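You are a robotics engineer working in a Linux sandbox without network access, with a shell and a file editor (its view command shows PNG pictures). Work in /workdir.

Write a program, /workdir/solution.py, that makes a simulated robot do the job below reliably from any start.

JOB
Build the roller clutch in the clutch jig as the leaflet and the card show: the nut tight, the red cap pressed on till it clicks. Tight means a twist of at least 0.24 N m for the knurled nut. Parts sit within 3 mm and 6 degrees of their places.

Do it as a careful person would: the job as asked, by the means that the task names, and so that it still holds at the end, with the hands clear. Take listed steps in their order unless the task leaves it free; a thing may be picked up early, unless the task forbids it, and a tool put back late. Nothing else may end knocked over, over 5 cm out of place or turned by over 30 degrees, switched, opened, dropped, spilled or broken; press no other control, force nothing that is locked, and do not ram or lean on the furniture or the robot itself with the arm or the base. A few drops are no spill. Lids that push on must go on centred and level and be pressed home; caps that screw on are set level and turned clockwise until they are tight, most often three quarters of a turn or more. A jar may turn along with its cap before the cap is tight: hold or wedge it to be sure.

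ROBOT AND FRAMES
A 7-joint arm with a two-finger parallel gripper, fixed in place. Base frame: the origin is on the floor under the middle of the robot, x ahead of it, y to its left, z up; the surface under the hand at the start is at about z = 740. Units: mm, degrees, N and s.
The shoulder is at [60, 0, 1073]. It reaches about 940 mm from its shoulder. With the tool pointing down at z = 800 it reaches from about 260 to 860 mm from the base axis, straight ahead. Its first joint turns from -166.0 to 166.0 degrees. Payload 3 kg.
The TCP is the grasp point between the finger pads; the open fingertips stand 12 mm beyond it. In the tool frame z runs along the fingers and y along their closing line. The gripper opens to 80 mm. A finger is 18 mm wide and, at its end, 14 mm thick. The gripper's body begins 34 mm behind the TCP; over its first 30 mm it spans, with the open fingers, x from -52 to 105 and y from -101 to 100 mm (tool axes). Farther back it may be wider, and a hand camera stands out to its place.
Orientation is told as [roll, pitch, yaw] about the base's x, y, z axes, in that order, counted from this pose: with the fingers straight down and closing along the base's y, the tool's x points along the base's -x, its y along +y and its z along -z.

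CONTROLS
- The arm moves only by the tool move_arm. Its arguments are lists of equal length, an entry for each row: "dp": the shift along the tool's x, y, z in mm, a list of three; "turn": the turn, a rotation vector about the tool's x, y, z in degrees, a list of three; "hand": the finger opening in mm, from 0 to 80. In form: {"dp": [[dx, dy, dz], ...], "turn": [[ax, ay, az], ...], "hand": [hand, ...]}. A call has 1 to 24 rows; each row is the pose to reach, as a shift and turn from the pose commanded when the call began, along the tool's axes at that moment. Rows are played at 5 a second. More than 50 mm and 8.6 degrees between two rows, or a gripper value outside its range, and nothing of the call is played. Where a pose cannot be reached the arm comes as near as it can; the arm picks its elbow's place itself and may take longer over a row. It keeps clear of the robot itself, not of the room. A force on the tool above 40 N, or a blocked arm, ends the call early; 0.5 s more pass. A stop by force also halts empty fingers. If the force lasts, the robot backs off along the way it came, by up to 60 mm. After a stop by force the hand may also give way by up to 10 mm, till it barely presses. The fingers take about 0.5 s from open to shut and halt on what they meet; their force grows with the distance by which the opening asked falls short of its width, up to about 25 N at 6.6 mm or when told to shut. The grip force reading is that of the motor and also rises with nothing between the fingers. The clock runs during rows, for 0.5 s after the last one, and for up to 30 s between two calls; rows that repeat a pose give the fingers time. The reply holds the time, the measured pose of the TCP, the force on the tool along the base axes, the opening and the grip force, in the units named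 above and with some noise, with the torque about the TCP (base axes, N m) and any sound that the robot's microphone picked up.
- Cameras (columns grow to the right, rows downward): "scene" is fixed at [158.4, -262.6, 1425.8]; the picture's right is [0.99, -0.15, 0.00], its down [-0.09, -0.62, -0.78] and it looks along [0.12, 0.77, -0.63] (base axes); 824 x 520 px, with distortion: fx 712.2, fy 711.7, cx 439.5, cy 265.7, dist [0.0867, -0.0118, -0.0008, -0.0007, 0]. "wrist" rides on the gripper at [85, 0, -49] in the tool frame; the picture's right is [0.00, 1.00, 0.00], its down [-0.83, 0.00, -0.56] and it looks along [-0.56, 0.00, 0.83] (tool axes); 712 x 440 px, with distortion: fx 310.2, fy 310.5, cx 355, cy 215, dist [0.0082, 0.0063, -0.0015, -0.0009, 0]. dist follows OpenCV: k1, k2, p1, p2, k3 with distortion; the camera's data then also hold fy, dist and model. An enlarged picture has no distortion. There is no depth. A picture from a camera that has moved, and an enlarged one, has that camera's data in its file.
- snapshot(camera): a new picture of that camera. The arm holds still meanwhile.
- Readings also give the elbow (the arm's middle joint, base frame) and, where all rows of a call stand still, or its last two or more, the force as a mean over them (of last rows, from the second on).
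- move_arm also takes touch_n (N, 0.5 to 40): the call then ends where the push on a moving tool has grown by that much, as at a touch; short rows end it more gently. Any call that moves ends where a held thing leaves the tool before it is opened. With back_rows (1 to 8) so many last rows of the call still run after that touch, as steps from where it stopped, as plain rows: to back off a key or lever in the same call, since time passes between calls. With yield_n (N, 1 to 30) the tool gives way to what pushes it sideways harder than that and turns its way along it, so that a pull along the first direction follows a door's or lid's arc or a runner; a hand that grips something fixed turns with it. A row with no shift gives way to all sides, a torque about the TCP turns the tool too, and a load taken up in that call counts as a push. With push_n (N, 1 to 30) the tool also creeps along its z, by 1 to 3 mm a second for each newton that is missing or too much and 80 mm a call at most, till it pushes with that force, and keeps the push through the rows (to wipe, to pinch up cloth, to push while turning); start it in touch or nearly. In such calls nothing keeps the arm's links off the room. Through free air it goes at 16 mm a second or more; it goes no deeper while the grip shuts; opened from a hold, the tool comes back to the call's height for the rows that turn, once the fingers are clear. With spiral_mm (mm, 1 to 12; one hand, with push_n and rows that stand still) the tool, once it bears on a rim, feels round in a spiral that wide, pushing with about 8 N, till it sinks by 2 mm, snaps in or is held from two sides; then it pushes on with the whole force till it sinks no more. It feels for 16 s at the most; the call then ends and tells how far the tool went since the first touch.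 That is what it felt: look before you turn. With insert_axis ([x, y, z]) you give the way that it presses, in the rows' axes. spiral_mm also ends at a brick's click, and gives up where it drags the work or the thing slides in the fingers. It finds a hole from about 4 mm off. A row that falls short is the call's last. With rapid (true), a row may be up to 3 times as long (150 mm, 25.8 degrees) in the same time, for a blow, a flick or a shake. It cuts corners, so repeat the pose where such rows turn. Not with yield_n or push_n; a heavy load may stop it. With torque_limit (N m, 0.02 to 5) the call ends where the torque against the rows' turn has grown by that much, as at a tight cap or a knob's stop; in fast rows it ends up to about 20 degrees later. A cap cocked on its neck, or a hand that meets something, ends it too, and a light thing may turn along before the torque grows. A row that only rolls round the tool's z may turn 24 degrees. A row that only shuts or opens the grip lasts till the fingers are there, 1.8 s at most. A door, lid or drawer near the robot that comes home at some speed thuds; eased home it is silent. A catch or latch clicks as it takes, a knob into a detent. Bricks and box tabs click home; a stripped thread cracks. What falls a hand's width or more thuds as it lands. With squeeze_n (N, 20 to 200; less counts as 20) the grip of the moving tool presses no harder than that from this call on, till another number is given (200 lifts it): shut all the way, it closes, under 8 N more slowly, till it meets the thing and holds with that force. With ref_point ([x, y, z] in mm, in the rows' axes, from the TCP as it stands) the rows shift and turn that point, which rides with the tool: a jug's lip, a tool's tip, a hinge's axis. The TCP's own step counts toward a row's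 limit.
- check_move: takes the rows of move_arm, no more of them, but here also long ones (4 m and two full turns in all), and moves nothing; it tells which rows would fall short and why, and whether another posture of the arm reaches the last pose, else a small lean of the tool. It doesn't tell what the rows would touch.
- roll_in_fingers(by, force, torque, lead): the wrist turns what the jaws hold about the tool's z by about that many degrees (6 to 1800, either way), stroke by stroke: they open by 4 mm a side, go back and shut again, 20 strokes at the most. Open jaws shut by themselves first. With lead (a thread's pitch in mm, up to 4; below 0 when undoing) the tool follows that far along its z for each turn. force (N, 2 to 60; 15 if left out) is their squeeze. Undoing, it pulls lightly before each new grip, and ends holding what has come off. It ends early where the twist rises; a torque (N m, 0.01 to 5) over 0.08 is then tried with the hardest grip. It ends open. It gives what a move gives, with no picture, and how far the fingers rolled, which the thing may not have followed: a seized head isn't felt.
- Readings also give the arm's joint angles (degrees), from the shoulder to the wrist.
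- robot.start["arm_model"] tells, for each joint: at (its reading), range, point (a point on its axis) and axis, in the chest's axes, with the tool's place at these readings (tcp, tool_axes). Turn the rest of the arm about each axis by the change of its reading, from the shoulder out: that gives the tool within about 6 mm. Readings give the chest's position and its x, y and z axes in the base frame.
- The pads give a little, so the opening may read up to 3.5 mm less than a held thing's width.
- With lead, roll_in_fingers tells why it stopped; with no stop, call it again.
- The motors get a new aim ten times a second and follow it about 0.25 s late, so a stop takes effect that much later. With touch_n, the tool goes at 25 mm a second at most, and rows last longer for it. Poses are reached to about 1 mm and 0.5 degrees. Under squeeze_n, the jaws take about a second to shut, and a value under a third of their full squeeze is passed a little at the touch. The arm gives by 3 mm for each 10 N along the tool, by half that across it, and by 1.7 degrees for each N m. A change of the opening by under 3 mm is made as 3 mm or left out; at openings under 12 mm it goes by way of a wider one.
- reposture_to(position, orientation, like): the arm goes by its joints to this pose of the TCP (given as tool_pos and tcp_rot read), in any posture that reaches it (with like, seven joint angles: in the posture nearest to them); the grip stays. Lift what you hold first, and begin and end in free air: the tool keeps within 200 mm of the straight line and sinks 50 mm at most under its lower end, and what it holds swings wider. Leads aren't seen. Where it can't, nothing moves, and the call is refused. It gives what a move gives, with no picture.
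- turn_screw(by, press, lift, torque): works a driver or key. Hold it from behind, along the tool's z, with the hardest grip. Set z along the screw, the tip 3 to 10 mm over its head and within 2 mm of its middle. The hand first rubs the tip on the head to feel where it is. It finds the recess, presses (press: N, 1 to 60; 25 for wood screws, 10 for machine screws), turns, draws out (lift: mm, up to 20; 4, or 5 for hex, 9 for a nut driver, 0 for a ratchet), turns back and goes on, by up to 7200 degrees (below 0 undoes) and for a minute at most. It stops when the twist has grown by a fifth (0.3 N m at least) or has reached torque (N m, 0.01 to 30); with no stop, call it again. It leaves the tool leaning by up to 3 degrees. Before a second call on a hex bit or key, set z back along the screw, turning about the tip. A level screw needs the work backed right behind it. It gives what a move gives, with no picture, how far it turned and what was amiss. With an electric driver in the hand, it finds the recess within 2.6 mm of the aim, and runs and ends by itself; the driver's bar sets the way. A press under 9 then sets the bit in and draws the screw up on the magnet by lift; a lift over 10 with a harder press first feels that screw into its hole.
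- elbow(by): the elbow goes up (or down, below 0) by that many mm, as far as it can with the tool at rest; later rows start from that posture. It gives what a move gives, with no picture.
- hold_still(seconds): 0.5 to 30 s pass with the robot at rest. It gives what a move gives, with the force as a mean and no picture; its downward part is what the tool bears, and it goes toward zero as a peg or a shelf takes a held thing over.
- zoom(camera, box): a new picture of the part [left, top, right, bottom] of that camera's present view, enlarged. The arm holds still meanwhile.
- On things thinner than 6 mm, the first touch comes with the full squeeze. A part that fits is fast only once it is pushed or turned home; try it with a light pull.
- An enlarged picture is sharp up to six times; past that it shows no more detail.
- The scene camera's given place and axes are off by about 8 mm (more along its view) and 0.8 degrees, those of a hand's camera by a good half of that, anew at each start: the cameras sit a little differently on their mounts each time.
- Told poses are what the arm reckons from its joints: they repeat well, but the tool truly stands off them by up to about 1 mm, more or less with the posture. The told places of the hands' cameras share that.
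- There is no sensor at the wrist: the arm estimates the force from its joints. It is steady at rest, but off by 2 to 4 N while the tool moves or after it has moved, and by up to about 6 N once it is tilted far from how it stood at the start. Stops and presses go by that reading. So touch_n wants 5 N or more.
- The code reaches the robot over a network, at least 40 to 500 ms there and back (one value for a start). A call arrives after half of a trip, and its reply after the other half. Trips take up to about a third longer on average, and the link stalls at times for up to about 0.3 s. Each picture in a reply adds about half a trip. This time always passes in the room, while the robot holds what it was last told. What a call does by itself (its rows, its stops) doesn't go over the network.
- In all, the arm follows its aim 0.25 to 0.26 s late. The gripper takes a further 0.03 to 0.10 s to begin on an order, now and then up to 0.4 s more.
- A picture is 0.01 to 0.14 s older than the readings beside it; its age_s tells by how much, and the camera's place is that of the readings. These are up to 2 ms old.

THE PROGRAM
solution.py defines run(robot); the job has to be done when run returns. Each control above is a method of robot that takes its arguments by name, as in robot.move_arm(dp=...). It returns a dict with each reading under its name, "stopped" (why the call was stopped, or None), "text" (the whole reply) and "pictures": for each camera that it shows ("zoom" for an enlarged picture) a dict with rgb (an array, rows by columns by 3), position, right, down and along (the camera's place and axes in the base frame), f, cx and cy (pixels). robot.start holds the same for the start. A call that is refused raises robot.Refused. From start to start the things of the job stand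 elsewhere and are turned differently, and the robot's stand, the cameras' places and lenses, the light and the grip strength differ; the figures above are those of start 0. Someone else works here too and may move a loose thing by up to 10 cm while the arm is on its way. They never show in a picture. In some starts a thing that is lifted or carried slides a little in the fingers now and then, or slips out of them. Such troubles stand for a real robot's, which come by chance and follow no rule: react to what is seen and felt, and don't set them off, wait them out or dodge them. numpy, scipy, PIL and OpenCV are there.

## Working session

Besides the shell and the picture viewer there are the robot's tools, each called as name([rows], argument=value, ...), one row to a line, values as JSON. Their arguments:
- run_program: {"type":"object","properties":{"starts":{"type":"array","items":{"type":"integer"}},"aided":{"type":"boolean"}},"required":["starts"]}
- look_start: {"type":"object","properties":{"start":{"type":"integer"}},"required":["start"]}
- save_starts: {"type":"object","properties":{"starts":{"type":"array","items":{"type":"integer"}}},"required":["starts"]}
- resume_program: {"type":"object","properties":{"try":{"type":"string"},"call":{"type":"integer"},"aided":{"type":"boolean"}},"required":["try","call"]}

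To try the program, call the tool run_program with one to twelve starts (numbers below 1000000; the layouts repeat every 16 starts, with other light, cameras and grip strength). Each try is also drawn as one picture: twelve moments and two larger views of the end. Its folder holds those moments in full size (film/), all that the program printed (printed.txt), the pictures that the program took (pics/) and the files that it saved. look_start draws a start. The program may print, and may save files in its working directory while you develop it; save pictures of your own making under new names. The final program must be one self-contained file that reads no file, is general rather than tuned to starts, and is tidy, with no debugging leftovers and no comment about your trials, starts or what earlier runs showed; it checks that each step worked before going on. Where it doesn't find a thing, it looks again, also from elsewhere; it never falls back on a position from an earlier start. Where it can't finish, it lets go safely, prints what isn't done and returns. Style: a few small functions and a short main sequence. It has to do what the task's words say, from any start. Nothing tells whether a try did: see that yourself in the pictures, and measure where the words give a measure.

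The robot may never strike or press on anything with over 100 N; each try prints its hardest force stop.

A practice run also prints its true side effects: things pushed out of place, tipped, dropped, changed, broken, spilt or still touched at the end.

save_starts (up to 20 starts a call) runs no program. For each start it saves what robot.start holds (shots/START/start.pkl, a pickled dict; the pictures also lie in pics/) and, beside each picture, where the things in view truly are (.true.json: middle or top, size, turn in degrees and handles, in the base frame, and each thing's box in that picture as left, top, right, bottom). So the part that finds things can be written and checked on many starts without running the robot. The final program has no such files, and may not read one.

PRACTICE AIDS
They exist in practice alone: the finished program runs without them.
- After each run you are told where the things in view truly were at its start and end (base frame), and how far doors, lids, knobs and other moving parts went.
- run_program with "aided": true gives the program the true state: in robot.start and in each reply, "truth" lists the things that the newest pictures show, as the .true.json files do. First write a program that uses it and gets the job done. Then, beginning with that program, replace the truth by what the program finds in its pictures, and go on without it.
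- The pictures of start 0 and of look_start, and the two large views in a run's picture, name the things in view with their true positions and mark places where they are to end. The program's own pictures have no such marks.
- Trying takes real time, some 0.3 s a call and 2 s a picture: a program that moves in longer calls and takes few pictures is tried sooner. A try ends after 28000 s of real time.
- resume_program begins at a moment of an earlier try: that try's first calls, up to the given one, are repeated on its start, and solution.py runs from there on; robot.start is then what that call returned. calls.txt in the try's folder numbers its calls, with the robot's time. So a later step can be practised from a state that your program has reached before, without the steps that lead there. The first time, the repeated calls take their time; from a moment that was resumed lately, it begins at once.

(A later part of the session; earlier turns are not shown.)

```bash
cd /workdir; cat solution.py; ls dev; wc -l dev/p*.py; cat dev/bayx.py; cat dev/baystat.py
```

```text
import sys; sys.path.insert(0,'/workdir/dev')
from bayx import run, CFG
__pycache__
base.py
bays.py
baystat.py
bayx.py
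build.sh
cal7.npy
clutch.py
drops.py
dropstat.py
dropx.py
ed.py
fit.py
g.py
harness.py
lg.py
log.txt
lowers.py
mech.py
p1_shapes.py
p2_vision.py
p3_arm.py
p4_bench.py
p5_find_calib.py
p6_bench.py
p7_job.py
rel.py
t1.py
t10.py
t11.py
t12.py
t13.py
t14.py
t2.py
t3.py
t4.py
t5.py
t6.py
t7.py
t8.py
t9.py
watch.py
  249 dev/p1_shapes.py
  279 dev/p2_vision.py
  156 dev/p3_arm.py
   74 dev/p4_bench.py
   67 dev/p5_find_calib.py
  202 dev/p6_bench.py
  346 dev/p7_job.py
 1373 total
from watch import *
import json
CFG=dict(conds=[(-4,8.0),(2,8.7),(4,8.9),(7,9.1)])
def run(robot):
    try: go(robot)
    except Exception: log(traceback.format_exc()); print(traceback.format_exc()[-100:])
def go(robot):
    rng=S['rng']=np.random.default_rng(int(time.time()*1000)%100000); S['done']=set(); S['spy']=spy=Spy(robot)
    arm=C.Arm(spy); jig=C.find_jig(arm); b=C.Bench(arm,jig); b.survey(); out=open('bays.jsonl','a',buffering=1)
    for kind in C.SEQUENCE[:4]: C.build_in(b,kind)
    for i in rng.permutation(4):
        cond=CFG['conds'][i%len(CFG['conds'])]; C.SPRING_LEAN=cond[0]; C.BAYS[C.SPRING]=(27.7,cond[1]); near=jig.point()
        for _ in range(6):
            part=b.find(C.SPRING,near); arm.unwind(); b.loose.remove(part); n0=spy.n
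            seated,near=C.bring(b,part)
            if seated: break
        ok=C.inspect(b,seated)
        if not ok: b.stack.append(seated)
        star=b.built(C.STARS[0])[0]; bay=max((star.frame@C.pose(yaw=90*k) for k in range(4)),key=lambda f:C.carried(np.linalg.inv(f),seated.point())[0])
        T=[t for t in spy.truth if t['name']=='rubber spring']; T=min(T,key=lambda t:np.linalg.norm(t['centre']-seated.point()))
        rel=lambda p:(C.carried(np.linalg.inv(bay),p)[:2]*(1,star.kind.hand)).round(1).tolist()
        out.write(json.dumps(dict(cond=cond,ok=ok,seen=rel(seated.point()),true=rel(T['centre']),tilt=T['tilt'],calls=spy.n-n0))+'\n')
import sys,glob,json,collections,numpy as np
R=collections.defaultdict(list)
for run in sys.argv[1:]:
  for f in glob.glob(f'/workdir/runs/{run}_*/bays.jsonl'):
    for l in open(f): d=json.loads(l); R[tuple(d['cond'])].append(d)
for k in sorted(R):
    v=R[k]; bad=[d for d in v if not d['ok'] or 2<d['tilt']<178]; s=np.array([d['seen'] for d in v if d not in bad])
    print(k,f"{len(bad)}/{len(v)}",[(d['true'],d['tilt']) for d in bad],'mean',s.mean(0).round(2),'sd',s.std(0).round(2),'y',sorted(s[:,1].tolist()),'calls',sorted(d['calls'] for d in v))
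```

```bash
cd /workdir/dev; cat p1_shapes.py p2_vision.py | head -c 29000
```

```text
"""Builds the roller clutch in its jig.

The hand camera is calibrated on the jig. Each part is then found from above, measured by fitting
its edges, gripped, measured again in the fingers, set in by touch and inspected in its place.
Lengths are in mm and angles in degrees; a pose is a 4 x 4 matrix in the base frame.
"""
import contextlib
import copy
import itertools
from dataclasses import dataclass, replace
from functools import cached_property

import cv2
import numpy as np
from scipy import ndimage
from scipy.spatial.transform import Rotation

TABLE = 740.0                                   # nominal height of the bench
STAND = 275.0                                   # nothing on the bench is taller than this
CEILING = 1110.0                                # at this height the hand passes over everything
SHOULDER = np.array([60.0, 0.0, 1073.0])
FINGERTIP = 12.0                                # how far the fingertips stand beyond the TCP
HOVER = 18.0                                    # how far over its grip the hand takes a last look at a part
LEANS = (0, 8, -8, 16, -16, 24, 32)             # pitches at which the hand still clears the bench
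UP = np.array([0.0, 0.0, 1.0])


class Unfinished(Exception):
    """The job cannot go on; the text says why."""


class OutOfReach(Unfinished):
    """The hand cannot get to a place."""


class Dropped(Unfinished):
    """The held part has slipped out of the fingers."""


# ---------------------------------------------------------------- poses

def pose(position=(0, 0, 0), yaw=0.0, pitch=0.0, roll=0.0):
    result = np.eye(4)
    result[:3, :3] = Rotation.from_euler("xyz", [roll, pitch, yaw], degrees=True).as_matrix()
    result[:3, 3] = position
    return result


def tool_pose(position, yaw, pitch=0.0, roll=0.0):
    """The tool's pose for angles as the robot tells them: all zero is fingers down."""
    return pose(position, yaw, pitch, roll) @ np.diag([-1.0, 1.0, -1.0, 1.0])


def carried(frame, points):
    return np.asarray(points, float) @ frame[:3, :3].T + frame[:3, 3]


def shifted(frame, by):
    return pose(by) @ frame


def raised(frame, height):
    return shifted(frame, UP * max(0, height - frame[2, 3]))


def nudged(frame, change):
    """The frame moved by (shift, rotation vector) along its own axes."""
    step = pose(change[:3])
    step[:3, :3] = Rotation.from_rotvec(change[3:6], degrees=True).as_matrix()
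    return frame @ step


def yaw_of(frame):
    """The heading that the frame's y axis gives; a lean about that axis leaves it alone."""
    return np.degrees(np.arctan2(-frame[0, 1], frame[1, 1]))


def bearing(point):
    return np.degrees(np.arctan2(point[1] - SHOULDER[1], point[0] - SHOULDER[0]))


def wrapped(angle, period=360.0):
    return (angle + period / 2) % period - period / 2


def apart(a, b):
    """The level distance between two points."""
    return np.linalg.norm((a - b)[..., :2], axis=-1)


# ---------------------------------------------------------------- shapes
# An edge is an array of samples (x, y, z, tangent). A solid is a round or square tube
# (norm, inner half width, outer half width, bottom, top) that may hide edges from a camera.

ROUND, SQUARE = 2, np.inf


def rings(*circles, centre=(0, 0)):
    samples = []
    for radius, z in circles:
        a = np.linspace(0, 2 * np.pi, int(24 + 2.5 * radius), endpoint=False)
        samples.append(np.c_[centre[0] + radius * np.cos(a), centre[1] + radius * np.sin(a),
                             np.full_like(a, z), -np.sin(a), np.cos(a), 0 * a])
    return np.vstack(samples)


def fourfold(*corners):
    """The path through these corners and its three copies at quarter turns."""
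    samples = []
    for a, b in zip(np.array(corners, float), np.array(corners[1:], float)):
        length = np.linalg.norm(b - a)
        along = np.linspace(0.1, 0.9, int(3 + min(length, 50) / 2))[:, None]
        samples.append(np.c_[a + along * (b - a), np.tile((b - a) / length, (len(along), 1))])
    path = np.vstack(samples)
    turns = [pose(yaw=90 * k) for k in range(4)]
    return np.vstack([np.c_[carried(t, path[:, :3]), carried(t, path[:, 3:])] for t in turns])


def squares(*outlines):
    return np.vstack([fourfold((half, -half, z), (half, half, z)) for half, z in outlines])


def star_edges(hand):
    """The cam star; hand (1 or -1) tells at which end of each face the tooth stands."""
    outline = [(20.5, -28.3), (20.5, 15.8), (31.4, 15.8), (28.3, 20.5)]
    return np.vstack([fourfold(*[(x, hand * y, z) for x, y in outline]) for z in (0.2, 19.1)]
                     + [squares((9.4, 19.1))])


@dataclass(frozen=True, eq=False)
class Kind:
    name: str
    radius: float
    height: float
    edges: np.ndarray
    solids: list
    width: float = 0.0          # across the place where it is gripped
    tips: float = 0.0           # height of the fingertips over its foot in that grip
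    seat: float = 0.0           # height of its foot over the bench once it is built in
    square: bool = False        # whether its turn matters
    reversible: bool = False    # whether it may stand on either end
    hand: int = 1
    aside: float = 0.0          # how far from its axis it is gripped
    squeeze: float = 200.0      # the most force that it is gripped with
    neck: tuple = ()            # height and width of the place where it is gripped if it has toppled
    warmth: tuple = (-1, 1)     # bounds on how much redder than blue its middle looks

    @property
    def extent(self):
        return np.hypot(self.radius, self.height / 2)


JIG = Kind("clutch jig", 77, 24,
           np.vstack([squares((54.65, 9.55), (29.85, 9.55), (29.85, 23.55), (15.45, 23.55))]
                     + [rings((3.95, 10.65), centre=c) for c in itertools.product((-45.85, 45.85), repeat=2)]),
           [(SQUARE, 0, 54.65, 0, 9.6), (SQUARE, 15.45, 29.85, 9.2, 23.6)], square=True)
SHAFT = Kind("clutch shaft", 23, 81,
             np.vstack([rings((22.7, 18.9), (12.8, 19.7), (12.9, 28.3), (11.9, 29.3), (5.95, 79.1), (5, 80.8)),
                        squares((14.9, 0.5), (8.95, 29.2), (8.75, 47.8)),
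                        fourfold((8.75, 8.75, 30), (8.75, 8.75, 47))]),
             [(SQUARE, 0, 15, 0, 14), (ROUND, 0, 22.4, 14, 19), (ROUND, 0, 12.6, 19, 28.5),
              (SQUARE, 0, 8.7, 28.5, 48), (ROUND, 0, 5.8, 48, 80.5)],
             width=18, tips=38, seat=10, square=True, neck=(60, 12))
BUSH = Kind("bronze bush", 22, 9,
            rings((21.85, 2.3), (21.15, 3.15), (16.15, 3.1), (16.4, 8), (15.7, 8.7), (14, 8.7), (13.35, 7.8)),
            [(ROUND, 13.5, 21.7, 0, 2.8), (ROUND, 13.8, 16.1, 2.8, 8.6)], width=33, tips=4, seat=30)
DRUM = Kind("clutch drum", 43, 30, rings((42.8, 0.8), (42.75, 28.9), (41.75, 29.9), (36.95, 29.9), (35.75, 28.6)),
            [(ROUND, 17, 42.6, 0, 5), (ROUND, 36.2, 42.6, 5, 29.7)], width=7, tips=13.5, seat=33, aside=39.3)
STARS = [Kind("cam star", 35.4, 19, star_edges(hand), [(SQUARE, 9.4, 20.5, 0, 19), (ROUND, 35, 35, 0, 19)],
              width=41, tips=12, seat=39, square=True, hand=hand) for hand in (1, -1)]
SPRING = Kind("rubber spring", 6, 20, rings((5, 0), (6, 1.1), (5.4, 6.7), (5.4, 13.6), (6, 19.1), (5, 20.1)),
              [(ROUND, 0, 5.75, 0, 19.6)], width=12, tips=13, seat=38, reversible=True, neck=(16, 12), warmth=(0.3, 1),
              squeeze=25)
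ROLLER = Kind("steel roller", 7, 20, rings((6, 0), (7, 1.1), (7, 19.1), (6, 20.1)),
              [(ROUND, 0, 6.8, 0, 19.6)], width=14, tips=13, seat=38, reversible=True, neck=(16, 14), warmth=(-1, 0.3))
COVER = Kind("clutch cover", 35.5, 13,
             rings((35.3, 0.7), (35.25, 2.85), (17.7, 3), (17.9, 12.2), (17.2, 13), (7.1, 13.1), (6.45, 12.2)),
             [(ROUND, 6.5, 35.3, 0, 2.9), (ROUND, 6.8, 17.7, 2.5, 12.8)], width=36, tips=5, seat=59)
NUT = Kind("knurled nut", 16, 11, rings((15.5, 0), (15.4, 10.8), (6.45, 10.8), (6.45, 0)),
           [(ROUND, 6.4, 15.3, 0, 10.8)], width=31, tips=3, seat=82.5, reversible=True)
CAP = Kind("thread cap", 9.5, 13.5, rings((9.5, 0), (9.5, 11), (7, 13.5)),
           [(ROUND, 0, 9.4, 0, 11), (ROUND, 0, 7.5, 11, 13.2)], width=19, tips=4, seat=85,
           neck=(10, 19), warmth=(0.3, 1))
SEQUENCE = [SHAFT, BUSH, DRUM, STARS[0], *[SPRING] * 4, *[ROLLER] * 4, COVER, NUT, CAP]
KINDS = [SHAFT, BUSH, DRUM, *STARS, SPRING, ROLLER, COVER, NUT, CAP]
PITCH, NUT_HOME = 1.75, 72.0                            # the thread, and the nut's seat once it is tight
# Beside a face of the star whose tooth is at +y. Both fall the last few mm and must touch nothing as they start.
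BAYS = {SPRING: (27.7, 8.5), ROLLER: (28.3, -4.9)}
SPRING_LEAN = 3.0


@dataclass(eq=False)
class Part:
    kind: Kind
    frame: np.ndarray           # the origin is the middle of its foot
    score: float = 0.0          # the share of its edges that the picture showed

    def point(self, share=0.5):
        return carried(self.frame, UP * self.kind.height * share)

    @property
    def tilt(self):
        tilt = np.degrees(np.arccos(np.clip(self.frame[2, 2], -1, 1)))
        return min(tilt, 180 - tilt) if self.kind.reversible else tilt

    @property
    def standing(self):
        return self.tilt < 1

    def outline(self):
        return carried(self.frame, self.kind.edges[:, :3])

    def turned(self, turn):
        """The part turned about its middle by a rotation vector along its own axes."""
        middle = pose(UP * self.kind.height / 2)
        return Part(self.kind, nudged(self.frame @ middle, np.r_[0, 0, 0, turn]) @ np.linalg.inv(middle))

    def covers(self, points):
        local = carried(np.linalg.inv(self.frame), points)
        inside = np.zeros(local.shape[:-1], bool)
        for norm, inner, outer, bottom, top in self.kind.solids:
            r = np.linalg.norm(local[..., :2], norm, axis=-1)
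            inside |= ((r > inner + 0.2 if inner else True) & (r < outer - 0.2)
                       & (local[..., 2] > bottom + 0.2) & (local[..., 2] < top - 0.2))
        return inside

    def distance(self, points):
        """How far the points are from the part (below 0 inside it)."""
        local = carried(np.linalg.inv(self.frame), points)
        gaps = []
        for norm, inner, outer, bottom, top in self.kind.solids:
            r = np.linalg.norm(local[..., :2], norm, axis=-1)
            aside = np.maximum(r - outer, inner - r) if inner else r - outer
            above = np.maximum(local[..., 2] - top, bottom - local[..., 2])
            gaps.append(np.where((aside > 0) & (above > 0), np.hypot(aside, above), np.maximum(aside, above)))
        return np.min(gaps, 0)


@dataclass
class Fingers:
    """The two fingers, as something that hides edges."""
    frame: np.ndarray
    opening: float

    def covers(self, points):
        x, y, z = np.moveaxis(carried(np.linalg.inv(self.frame), points), -1, 0)
        out = np.abs(y) - self.opening / 2
        return (np.abs(x) < 11) & (out > -0.6) & (out < 17 + np.maximum(-z, 0)) & (z < FINGERTIP + 1.5)


# ---------------------------------------------------------------- pictures and edge fitting

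class Picture:
    """A picture with its camera; mount is the correction to the camera's told pose."""

    def __init__(self, shot, mount, fingers):
        self.shot, self.rgb, self.fingers = shot, np.ascontiguousarray(shot["rgb"]), fingers
        self.told = pose(shot["position"])
        axes = np.array([shot["right"], shot["down"], shot["along"]]).T
        self.told[:3, :3] = Rotation.from_matrix(axes).as_matrix()
        self.size, self.spread = np.array(self.rgb.shape[1::-1]), {}
        self.remount(mount)

    def remount(self, mount):
        self.frame = nudged(self.told, mount)
        self.eye = self.frame[:3, 3]

    def project(self, points):
        seen = (points - self.eye) @ self.frame[:3, :3]
        depth = np.maximum(seen[..., 2], 1.0)
        x, y = np.clip(seen[..., 0] / depth, -2, 2), np.clip(seen[..., 1] / depth, -2, 2)
        if self.shot.get("dist") is not None:
            k1, k2, p1, p2, k3 = self.shot["dist"]
            r = np.minimum(x * x + y * y, 2.5)
            gain = 1 + r * (k1 + r * (k2 + r * k3))
            x, y = (x * gain + 2 * p1 * x * y + p2 * (r + 2 * x * x),
                    y * gain + p1 * (r + 2 * y * y) + 2 * p2 * x * y)
        f = self.shot["f"]
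        return np.stack([f * x + self.shot["cx"], self.shot.get("fy", f) * y + self.shot["cy"]], -1)

    def scale(self, point):
        """Pixels for each mm at that point."""
        return self.shot["f"] / max((point - self.eye) @ self.frame[:3, 2], 1.0)

    def shows(self, points, margin=3):
        uv = self.project(points)
        return ((uv > margin) & (uv < self.size - 1 - margin)).all(-1)

    def sees(self, points, bodies=()):
        """Which points are in the picture with neither a finger nor one of the bodies before them."""
        rays = self.eye - points
        lengths = np.linalg.norm(rays, axis=1, keepdims=True)
        steps = np.r_[np.arange(0.4, 6, 0.4), np.arange(6, 110, 1.5)][:, None, None]
        near = points + np.minimum(steps / lengths, 1) * rays
        far = self.eye - np.minimum(np.arange(50, 130, 2.5)[:, None, None] / lengths, 1) * rays
        hidden = self.fingers.covers(far).any(0)
        for body in bodies:
            hidden |= body.covers(near).any(0)
        return ~hidden & self.shows(points)

    @cached_property
    def smooth(self):
        return cv2.GaussianBlur(self.rgb.astype(np.float32), (0, 0), 1.0)

    @cached_property
    def edge_field(self):
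        """Thin colour edges as (cos, sin) of twice their direction, weaker for faint ones."""
        gx, gy = (cv2.Sobel(self.smooth, cv2.CV_32F, *d) / 8 for d in ((1, 0), (0, 1)))
        best = (gx * gx + gy * gy).argmax(2)[..., None]
        gx, gy = (np.take_along_axis(g, best, 2)[..., 0] for g in (gx, gy))
        size = np.hypot(gx, gy) + 1e-6
        floor = max(1.0, 3 * np.median(size))
        thin = cv2.Canny((64 * gx).astype(np.int16), (64 * gy).astype(np.int16),
                         48 * floor, 72 * floor, L2gradient=True) > 0
        weight = thin / ((size + floor) * size)
        return np.dstack([(gx * gx - gy * gy) * weight, 2 * gx * gy * weight]).astype(np.float32)

    def without(self, parts):
        """The picture with those edges wiped out that these parts account for."""
        wiped = copy.copy(self)
        wiped.edge_field, wiped.spread = self.edge_field.copy(), {}
        for part in parts:
            edges, width = visible_edges(self, part, parts), int(1 + 1.2 * self.scale(part.point()))
            ends = [self.project(carried(part.frame, edges[:, :3] + k * edges[:, 3:])) for k in (-1.5, 1.5)]
            cv2.polylines(wiped.edge_field, list(np.stack(ends, 1).round().astype(np.int32)), False, (0, 0), width)
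        return wiped

    def agreement(self, uv, normals, blur):
        """For each sample, how well an edge of its direction runs within blur pixels of it."""
        blur = 1.1 ** round(np.log(blur) / np.log(1.1))
        if blur not in self.spread:
            self.spread[blur] = cv2.GaussianBlur(self.edge_field, (0, 0), blur) * np.float32(2.6 * blur)
        found = sample(self.spread[blur], uv)
        nx, ny = normals[..., 0], normals[..., 1]
        return np.clip(found[..., 0] * (nx * nx - ny * ny) + found[..., 1] * 2 * nx * ny, -0.3, 1)

    def edge_offsets(self, uv, normals, reach):
        """For each sample, the way along its normal to the nearest clear edge, and if there is one."""
        steps = np.arange(-reach - 1.25, reach + 1.3, 0.5)
        colours = sample(self.smooth, uv[:, None] + normals[:, None] * steps[:, None], cv2.INTER_CUBIC)
        slope = 2 * np.linalg.norm(np.diff(colours, axis=1), axis=2)
        before, here, after, way = slope[:, :-2], slope[:, 1:-1], slope[:, 2:], steps[1:-2] + 0.25
        merit = (here >= before) * (here > after) * (here > 2) * np.sqrt(here) * np.exp(-1.4 * (way / reach) ** 2)
        best = np.arange(len(uv)), merit.argmax(1)
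        bend = np.minimum(before[best] - 2 * here[best] + after[best], -1e-6)
        return way[best[1]] + np.clip(0.25 * (before[best] - after[best]) / bend, -0.5, 0.5), merit[best] > 0


def sample(image, uv, interpolation=cv2.INTER_LINEAR):
    blocks = np.array_split(uv.astype(np.float32), 1 + len(uv) // 30000)
    return np.concatenate([cv2.remap(image, block, None, interpolation) for block in blocks])


def drawn(picture, frame, edges):
    """Where the edge samples of a thing in this pose fall in the picture, and their normals."""
    uv = picture.project(carried(frame, edges[:, :3]))
    along = picture.project(carried(frame, edges[:, :3] + 0.1 * edges[:, 3:])) - uv
    along /= np.linalg.norm(along, axis=1, keepdims=True) + 1e-9
    return uv, np.c_[along[:, 1], -along[:, 0]]


def flanks(picture, part):
    """The lines along which the camera's rays graze the part's round sides."""
    x, y, _ = carried(np.linalg.inv(part.frame), picture.eye)
    samples = [np.zeros((0, 6))]
    for (norm, inner, outer, bottom, top), side in itertools.product(part.kind.solids, (1, -1)):
        if norm == ROUND and inner < outer < np.hypot(x, y):
            a, r = np.arctan2(y, x) + side * np.arccos(outer / np.hypot(x, y)), outer + 0.2
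            samples += [[(r * np.cos(a), r * np.sin(a), z, 0, 0, 1)] for z in np.arange(bottom + 1.5, top - 1, 0.7)]
    return np.vstack(samples)


def visible_edges(picture, part, others=(), most=10000):
    edges = part.kind.edges
    if part.tilt > 30:
        edges = np.vstack([edges, flanks(picture, part)])
    edges = edges[::1 + len(edges) // most]
    return edges[picture.sees(carried(part.frame, edges[:, :3]), [part, *others])]


def match(picture, part, others=(), blur=0.2):
    """The share of the part's visible edges that the picture bears out, to within blur mm."""
    edges = visible_edges(picture, part, others)
    if len(edges) < 12:
        return 0.0
    uv, normals = drawn(picture, part.frame, edges)
    return float(picture.agreement(uv[None], normals, max(1.2, blur * picture.scale(part.point()))).mean())


def search(pictures, part, spans, others=()):
    """Tries poses on ever finer grids; spans bound the shifts and turns along the part's axes."""
    scale, spans = pictures[0].scale(part.point()), np.array(spans, float)
    lever = np.radians(max(part.kind.radius, part.kind.height / 2))
    per_unit = np.array([1, 1, 1, lever, lever, lever])
    step = max(0.5, 1.2 / scale)
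    while np.prod(2 * np.ceil(spans * per_unit / step) + 1) > 6000 / len(pictures):
        step *= 1.2
    while True:
        counts = np.ceil(spans * per_unit / step).astype(int)
        shifts, turns = (np.array(list(itertools.product(*[np.linspace(-spans[k], spans[k], 2 * counts[k] + 1)
                                                           for k in axes]))) for axes in ((0, 1, 2), (3, 4, 5)))
        frames, moves = [part.turned(turn).frame for turn in turns], shifts @ part.frame[:3, :3].T
        merit = np.zeros(len(frames) * len(moves))
        for picture in pictures:
            edges = visible_edges(picture, part, others, 400 // len(pictures))
            if len(edges) >= 12:
                uv = np.vstack([picture.project(carried(frame, edges[:, :3]) + moves[:, None]) for frame in frames])
                normals = np.repeat([drawn(picture, frame, edges)[1] for frame in frames], len(moves), 0)
                merit += picture.agreement(uv, normals, max(1.0, 0.6 * step * scale)).mean(1)
        if not merit.any():
            return part
        turn, move = divmod(merit.argmax(), len(moves))
        part = Part(part.kind, shifted(frames[turn], moves[move]))
        if step * scale <= 1.5:
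            return part
        spans, step = np.minimum(spans, 1.2 * step / per_unit), (0.4 if spans.astype(bool).sum() < 5 else 0.6) * step


def refine(scene, slack, reaches):
    """Robust least squares that draws edges onto pictures.

    scene(x) gives (picture, frame, edges) for each view; x starts at zero, and slack tells how far
    each of its entries may be expected to move.
    """
    x, stiffness = np.zeros(len(slack)), np.diag(8 / np.maximum(slack, 1e-4) ** 2)
    for reach in reaches:
        views = scene(x)
        marks = [drawn(*view) for view in views]
        offsets, found = (np.concatenate(a) for a in zip(*[
            view[0].edge_offsets(*mark, reach) for view, mark in zip(views, marks)]))
        uv, normals = (np.vstack(a) for a in zip(*marks))
        slopes = np.array([
            ((np.vstack([p.project(carried(f, e[:, :3])) for p, f, e in scene(x + h)]) - uv) * normals).sum(1)
            for h in 0.01 * np.eye(len(x))]) / 0.01
        weights = found * 1.0
        for _ in range(8):
            step = np.linalg.solve((slopes * weights) @ slopes.T + stiffness,
                                   (slopes * weights) @ offsets - stiffness @ x)
            weights = found / (1 + ((offsets - step @ slopes) / max(0.7, reach / 3)) ** 2) ** 2
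        x += step
    return x


def fitted(pictures, parts, slack, others=()):
    """The parts, moved as one so that their edges fit the pictures best."""
    anchor, views = parts[0].frame, []
    for picture, part in itertools.product(pictures, parts):
        edges = visible_edges(picture, part, [other for other in (*parts, *others) if other is not part])
        views += [(picture, part, edges)] * (len(edges) >= 12)

    def moved(frame, x):
        return nudged(anchor, x) @ np.linalg.inv(anchor) @ frame

    change = np.zeros(6)
    if views:
        change = refine(lambda x: [(picture, moved(part.frame, x), edges) for picture, part, edges in views],
                        np.array(slack, float), (np.clip(0.5 * pictures[0].scale(parts[0].point()), 3, 6), 3, 2, 2))
    return [replace(part, frame=moved(part.frame, change)) for part in parts]


def measure(picture, guess, spans, others=(), slack=None):
    """The part's pose from one picture: a search within spans, then a fine fit within slack."""
    part, = fitted([picture], [search([picture], guess, spans, others)], slack or spans, others)
    return replace(part, score=match(picture, part, others))


def clearest(parts):
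    return max(parts, key=lambda part: part.score, default=None)


def clearest_first(parts):
    return sorted(parts, key=lambda part: -part.score)


def attitudes(kind):
    """Rotations, some 15 degrees apart, in which a fallen part may come to lie."""
    for tilt in range(0, 61 if kind in STARS else 91 if kind.reversible else 181, 15):
        for heading in np.linspace(0, 360, max(1, round(24 * np.sin(np.radians(tilt)))), endpoint=False):
            for spin in range(0, 90, 18 if kind in STARS else 45 if kind.square else 90):
                yield pose(yaw=heading, pitch=tilt) @ pose((0, 0, -kind.height / 2), spin)


def merits(picture, part, moves, blur):
    """How well the picture bears the part out, to within blur mm, after each of these moves."""
    edges = visible_edges(picture, part, most=150)
    if len(edges) < 12:
        return np.zeros(len(moves))
    uv = picture.project(carried(part.frame, edges[:, :3]) + moves[:, None])
    return picture.agreement(uv, drawn(picture, part.frame, edges)[1], blur * picture.scale(part.point())).mean(1)


def likely_poses(picture, kind, point, span, heights, blur):
    """For each attitude and height, the place within span of the point where the part matches best."""
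    steps = np.arange(-span, span + 0.1, 1.3 * blur)
    moves = np.array(list(itertools.product(steps, steps))) @ picture.frame[:3, :2].T
    for attitude, height in itertools.product(attitudes(kind), heights):
        ray = (point - picture.eye) * (1 + height / (point - picture.eye)[2])
        part = Part(kind, shifted(attitude, picture.eye + ray))
        merit = merits(picture, part, moves, blur)
        yield Part(kind, shifted(part.frame, moves[merit.argmax()]), merit.max())


def triangulated(pictures, part, blur):
    """The part, so far placed by the first picture alone, slid along its ray to where the others show it."""
    ray = (part.point() - pictures[0].eye) / np.linalg.norm(part.point() - pictures[0].eye)
    moves = np.arange(-30, 30, blur)[:, None] * ray
    merit = np.mean([merits(picture, part, moves, blur) for picture in pictures], 0)
    return Part(part.kind, shifted(part.frame, moves[merit.argmax()]), merit.max())


def colour_fits(pictures, part):
    middle = part.point()[None, None]
    colours = np.array([sample(picture.smooth, picture.project(middle))[0, 0] for picture in pictures])
    warmth = np.median((colours[:, 0] - colours[:, 2]) / (colours[:, 0] + colours[:, 2] + 1))
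    return part.kind.warmth[0] <= warmth <= part.kind.warmth[1]


def fallen(pictures, kinds, point, span, heights, known, possible):
    """The best fit for a part that lies anyhow near the point, among the known parts."""
    pictures, blur = [picture.without(known) for picture in pictures], 0.6 + 0.06 * kinds[0].extent
    guesses = [guess for kind in kinds for guess in likely_poses(pictures[0], kind, point, span, heights, blur)]
    guesses = [triangulated(pictures, guess, blur) for guess in clearest_first(guesses)[:250]]
    guesses = [guess for guess in guesses if possible(guess, 3 * blur) and colour_fits(pictures, guess)]
    spans, fits = (*[1.5 * blur] * 3, 12, 12, 15 * kinds[0].square), []
    for guess in clearest_first(guesses)[:6]:
        part, = fitted(pictures, [search(pictures, guess, spans, known)], spans, known)
        fits.append(replace(part, score=np.mean([match(picture, part, known, 0.35) for picture in pictures])))
    return clearest(part for part in fits if possible(part, 2.5))
```

```bash
cd /workdir/dev; cat p3_arm.py p4_bench.py p5_find_calib.py
```

```text
# ---------------------------------------------------------------- the arm

def way(start, target):
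    """The shift and the rotation vector that lead from one pose to another, along the first's axes."""
    step = np.linalg.inv(start) @ target
    return np.r_[step[:3, 3], Rotation.from_matrix(step[:3, :3]).as_rotvec(degrees=True)]


def twist_of(frame):
    """The tool's heading from the arm's plane, counted within the range of the last joint."""
    return wrapped(yaw_of(frame) - bearing(frame[:3, 3]) - 45) + 45


def overreach(frame):
    """How far the wrist lies outside the distances from the shoulder at which the arm is at ease."""
    wrist = carried(frame, (0, 0, -210)) - SHOULDER
    out = np.hypot(*wrist[:2])
    return max(0, np.hypot(out - 88, wrist[2]) - 675) + 0.2 * max(0, 320 - out)


def strain(frame):
    """A cost for a pose near the ends of the arm's reach or of its last joint."""
    twist = twist_of(frame)
    return overreach(frame) + 3 * max(0, abs(twist - 45) - 140) + 0.02 * abs(twist)


def swing(start, end, count=8):
    """Poses on the straight line between two, turning the way that the last joint allows."""
    turn = twist_of(end) - twist_of(start) + wrapped(bearing(end[:3, 3]) - bearing(start[:3, 3]))
    lean = way(start, pose(yaw=-turn) @ end)[3:]
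    path = [pose(yaw=turn * k) @ nudged(start, np.r_[0, 0, 0, lean * k]) for k in np.linspace(0, 1, count + 1)]
    for frame, position in zip(path, np.linspace(start[:3, 3], end[:3, 3], count + 1)):
        frame[:3, 3] = position
    return path[1:]


class Arm:
    """The robot, moved by absolute poses, with the latest readings and its hand camera.

    frame is the measured pose of the tool. aim is the commanded one, from which rows count; the
    tool lands within a millimetre of it, so each landing in free air refines what is known of it.
    held is the part in the fingers, with its pose in the tool's frame and its width between them.
    """

    def __init__(self, robot):
        self.robot, self.mount, self.heard = robot, np.zeros(6), []
        self.held, self.width = None, 0.0
        self.take(robot.start)
        self.aim, self.landings, self.hand = self.frame, 1, min(80.0, self.opening)
        self.lens = robot.start["pictures"]["wrist"]
        self.camera = np.linalg.inv(self.frame) @ self.picture(self.lens).told

    def take(self, reply):
        self.reply = reply
        self.frame = tool_pose(reply["tool_pos"], *reply["tcp_rot"][::-1])
        self.opening = reply["opening"]
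        if reply.get("heard"):
            self.heard.append(str(reply["heard"]))
        return reply["stopped"] or ("out of reach" if "out of reach" in reply["text"] else None)

    def call(self, control, **arguments):
        """A control that picks its own way."""
        stopped = self.take(getattr(self.robot, control)(**arguments))
        self.aim, self.landings = self.frame, 0
        return stopped

    def move(self, *targets, hand=None, step=45.0, rest=0, **options):
        """Goes through the poses in rows of at most step mm. Returns why it stopped, or None."""
        self.hand = self.hand if hand is None else float(np.clip(hand, 0, 80))
        path = [self.aim]
        for target in targets:
            start, change = path[-1], way(path[-1], target)
            count = int(max(np.linalg.norm(change[:3]) / step, np.linalg.norm(change[3:]) / 8)) + 1
            path += [nudged(start, change * (k + 1) / count) for k in range(count)]
        path += [path[-1]] * rest
        for first in range(0, len(path) - 1, 20):
            stopped = self.play(path[first:first + 21], options)
            if stopped:
                return stopped
        return None

    def play(self, path, options):
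        rows = np.array([way(path[0], frame) for frame in path[1:]])
        stopped = self.take(self.robot.move_arm(dp=rows[:, :3].tolist(), turn=rows[:, 3:].tolist(),
                                                hand=[self.hand] * len(rows), **options))
        self.aim = path[-1]
        if stopped:
            line = [nudged(a, way(a, b) * k) for a, b in zip(path, path[1:]) for k in np.linspace(0, 1, 12)]
            self.aim = min(line, key=lambda frame: np.linalg.norm(way(frame, self.frame)))
        error = way(self.aim, self.frame)
        if np.linalg.norm(error[:3]) > 1.5 or np.linalg.norm(error[3:]) > 1:
            self.aim, self.landings = self.frame, 1
        elif not options and np.linalg.norm(rows[-1]) > 3:
            self.landings = min(self.landings + 1, 12)
            self.aim = nudged(self.aim, error / self.landings)
        if self.held and (self.opening < 0.4 * self.width or "left the tool" in (stopped or "")):
            name, self.held = self.held.kind.name, None
            raise Dropped(f"the {name} slipped out of the fingers")
        return stopped

    def rise(self, height, **options):
        """Goes straight up to this height; where the arm cannot, it draws in and rises over everything."""
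        if height > self.aim[2, 3] + 1 and self.move(raised(self.aim, height), **options):
            place = self.aim[:3, 3]
            self.move(tool_pose(overhead(bearing(place), apart(place, SHOULDER))[:3, 3], yaw_of(self.aim)))

    def hop(self, goal, **options):
        """Goes up, across and down to the goal."""
        self.rise(goal[2, 3], **options)
        return self.move(*swing(self.aim, raised(goal, self.aim[2, 3])), goal, rest=1, **options)

    def reaches(self, goal):
        path = swing(raised(self.aim, goal[2, 3]), raised(goal, self.aim[2, 3])) + [goal]
        rows = np.array([way(self.aim, frame) for frame in path])
        return "would fall short" not in self.robot.check_move(
            dp=rows[:, :3].tolist(), turn=rows[:, 3:].tolist(), hand=[self.hand] * len(rows))

    def retreat(self):
        """Draws in, high over the bench, with the elbow over the shoulder."""
        heading = bearing(self.aim[:3, 3])
        self.hop(shifted(overhead(heading, 0), UP * 40))
        with contextlib.suppress(self.robot.Refused):
            self.call("reposture_to", position=self.reply["tool_pos"], orientation=self.reply["tcp_rot"],
                      like=[float(heading), 0, 0, 150, 0, 30, 0])

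    def unwind(self):
        """Retreats if the elbow has wandered aside or the arm is at the end of its reach."""
        if abs(self.reply["joint angles"][2]) > 45 or overreach(self.aim) > 20:
            self.retreat()

    def grip(self, opening, **options):
        return self.move(hand=opening, rest=2, **options)

    def release(self, gap):
        """Opens the fingers by this much and forgets the held part."""
        self.held = None
        self.grip(self.width + gap)

    def picture(self, shot):
        return Picture(shot, self.mount, Fingers(self.frame, self.opening))

    def snapshot(self):
        return self.picture(self.robot.snapshot(camera="wrist")["pictures"]["wrist"])

    def enlarged(self, box):
        return self.picture(self.robot.zoom(camera="wrist", box=[int(v) for v in box])["pictures"]["zoom"])

    def close_up(self, point, radius):
        """An enlarged picture of what lies within radius of the point."""
        view = self.picture(self.lens)
        view.told = self.frame @ self.camera
        view.remount(self.mount)
        half = view.size / 2 * np.clip(2 * radius * view.scale(point) / view.size[1], 1 / 6, 0.95)
        middle = np.clip(view.project(point), half, view.size - half)
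        return self.enlarged([*(middle - half), *(middle + half)])

# ---------------------------------------------------------------- the bench seen from above

class Plan:
    """A square grid laid on the bench around a point."""
    CELL, COUNT = 2.0, 700

    def __init__(self, middle):
        self.corner = middle - np.array([1, 1, 0]) * self.CELL * self.COUNT / 2
        self.points = self.point(np.moveaxis(np.mgrid[:self.COUNT, :self.COUNT], 0, -1))
        self.tint = self.light = None

    def point(self, cell):
        return self.corner + self.CELL * np.concatenate([cell, 0 * cell[..., :1]], -1)

    def cell(self, points):
        return (points[..., :2] - self.corner[:2]) / self.CELL

    def read(self, grid, points):
        i, j = np.moveaxis(np.clip(self.cell(points).round().astype(int), 0, self.COUNT - 1), -1, 0)
        return grid[i, j]

    def hull(self, points):
        mask = np.zeros((self.COUNT, self.COUNT), np.uint8)
        corners = cv2.convexHull(self.cell(points)[:, ::-1].round().astype(np.int32))
        return cv2.fillConvexPoly(mask, corners, 1) > 0

    def depth(self, mask):
        """For each cell of the mask, its distance from the mask's border."""
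        return ndimage.distance_transform_edt(mask) * self.CELL

    def bare(self, picture):
        """Where the picture shows the bench, in light or in shade. Its colour is taken from the first picture."""
        logs = np.log(sample(picture.smooth, picture.project(self.points)) + 3)
        tint, shown = logs[..., [0, 2]] - logs[..., [1]], picture.shows(self.points)
        if self.tint is None:
            green = shown & (tint[..., 0] < np.percentile(tint[shown][:, 0], 30)) & (logs[..., 1] > 3.5)
            self.tint, self.light = np.median(tint[green], 0), np.median(logs[green][:, 1])
        alike = np.linalg.norm((tint - self.tint) * (1, 0.8), axis=-1) < 0.115
        return shown & alike & (logs[..., 1] > self.light - 1.1)

    def hidden(self, picture, parts, margin=4.0):
        """The cells that these parts hide from the camera."""
        mask = np.zeros((self.COUNT, self.COUNT), bool)
        for part in parts:
            rays = part.outline() - picture.eye
            ground = picture.eye + rays * (self.corner[2] - picture.eye[2]) / rays[:, 2:]
            mask |= self.hull(np.vstack([ground, part.outline()]))
        return self.depth(~mask) <= margin if parts else mask

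    def clearance(self, free):
        """For each cell, its distance from the ground that taller things may stand on (below 0 on it).

        That is all ground not seen to be free, but for thin strips and what lies toward the robot.
        """
        seen = self.points[self.depth(free) > 20]
        free = free | (self.hull(np.vstack([seen, SHOULDER + rings((250, 0))[:, :3]])) & ~self.hull(seen))
        blocked = self.depth(self.depth(~free) <= 22) <= 22
        return self.depth(~blocked) - self.depth(blocked)

    def spots(self, picture, bare, known):
        """Middle and inner radius of each patch on the bench that no known part accounts for."""
        bare = bare | self.hidden(picture, known)
        labels, _ = ndimage.label(bare)
        bare &= np.bincount(labels.ravel())[labels] * self.CELL ** 2 > 80 ** 2
        depth = ndimage.gaussian_filter(self.depth(~bare), 0.7)
        peaks = np.argwhere((depth == ndimage.maximum_filter(depth, 7)) & (depth > 3.3) & (depth < 75))
        found = []
        for cell in sorted(peaks, key=lambda cell: -depth[tuple(cell)]):
            point, radius = self.point(cell), depth[tuple(cell)]
            around = point + rings((1.45 * radius + 8, 0))[:, :3]
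            if self.read(bare, around).mean() > 0.5 and all(np.linalg.norm(point - p) > r + 2 for p, r in found):
                found.append((point, radius))
        return found


# ---------------------------------------------------------------- finding the jig

def facing(point, distance, yaw, pitch=0.0):
    """The tool's pose with the point this far ahead of the TCP."""
    return tool_pose(point, yaw, pitch) @ pose((0, 0, -distance))


def overhead(heading, reach):
    """A pose over everything on the bench, from which the hand camera looks nearly straight down."""
    place = carried(pose(SHOULDER, heading), (np.clip(reach, 440, 645), 0, CEILING - SHOULDER[2]))
    return tool_pose(place, heading, 24)


def rough_jig(picture, frame, span, turn):
    """The jig within this span and turn of the pose, as a camera whose mount is not yet known shows it."""
    return clearest(measure(picture, Part(JIG, shifted(frame, UP * height)), (span, span, 0, 0, 0, turn))
                    for height in (-10, 0, 10))


def calibrate(arm, jig):
    """Finds the true mount of the hand camera from several views of the jig. Returns the jig."""
    ahead, views = bearing(jig.point()), []
    for turn, pitch, distance, aside in ((0, 0, 220, 100), (0, 25, 130, 0), (-90, 0, 90, 0),
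                                         (90, 25, 130, 0), (90, 0, 90, 0), (0, 0, 90, 0)):
        arm.hop(facing(jig.point(1), distance, ahead + turn, pitch) @ pose((0, aside, 0)))
        picture = arm.close_up(jig.point(), 80)
        seen = measure(picture, rough_jig(picture, jig.frame, 16, 4), (5, 5, 8, 0, 0, 0), slack=(5, 5, 8, 1, 1, 2))
        if seen.score > 0.4:
            views.append((picture, seen))
    if len(views) < 5:
        return None
    system = np.vstack([np.c_[np.eye(3), -picture.frame[:3, :3]] for picture, _ in views] + [0.2 * np.eye(6)[3:]])
    places = np.concatenate([seen.frame[:3, 3] for _, seen in views] + [np.zeros(3)])
    place, shift = np.split(np.linalg.lstsq(system, places, rcond=None)[0], 2)
    start, mount = pose(place, yaw_of(views[-1][1].frame)), arm.mount + np.r_[shift, 0, 0, 0]
    edges = [visible_edges(picture, seen) for picture, seen in views]

    def scene(x):
        for picture, _ in views:
            picture.remount(mount + x[6:])
        return [(picture, nudged(start, x), e) for (picture, _), e in zip(views, edges)]

    x = refine(scene, np.array([5, 5, 5, 0, 0, 2, 5, 5, 5, 1, 1, 1]), (8, 6, 4, 3, 2, 2))
    scene(x)
    jig = Part(JIG, nudged(start, x))
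    if np.median([match(picture, jig) for picture, _ in views]) < 0.45:
        return None
    arm.mount = mount + x[6:]
    return jig


def find_jig(arm):
    """Looks over the bench from one place after another. Returns the jig, or None."""
    ahead = bearing(arm.frame[:3, 3])
    for reach, turn in itertools.product((560, 660, 460), (0, -35, 35, -70, 70)):
        arm.hop(overhead(np.clip(ahead + turn, -150, 150), reach), hand=80)
        picture, plan = arm.snapshot(), Plan(arm.frame[:3, 3] * (1, 1, 0) + UP * TABLE)
        for point, radius in plan.spots(picture, plan.bare(picture), []):
            if radius > 45:
                seen = rough_jig(arm.close_up(point, 105), pose(point), 18, 45)
                if seen.score > 0.4 and (jig := calibrate(arm, seen)):
                    return jig
                if seen.score > 0.4:
                    break
    return None
```

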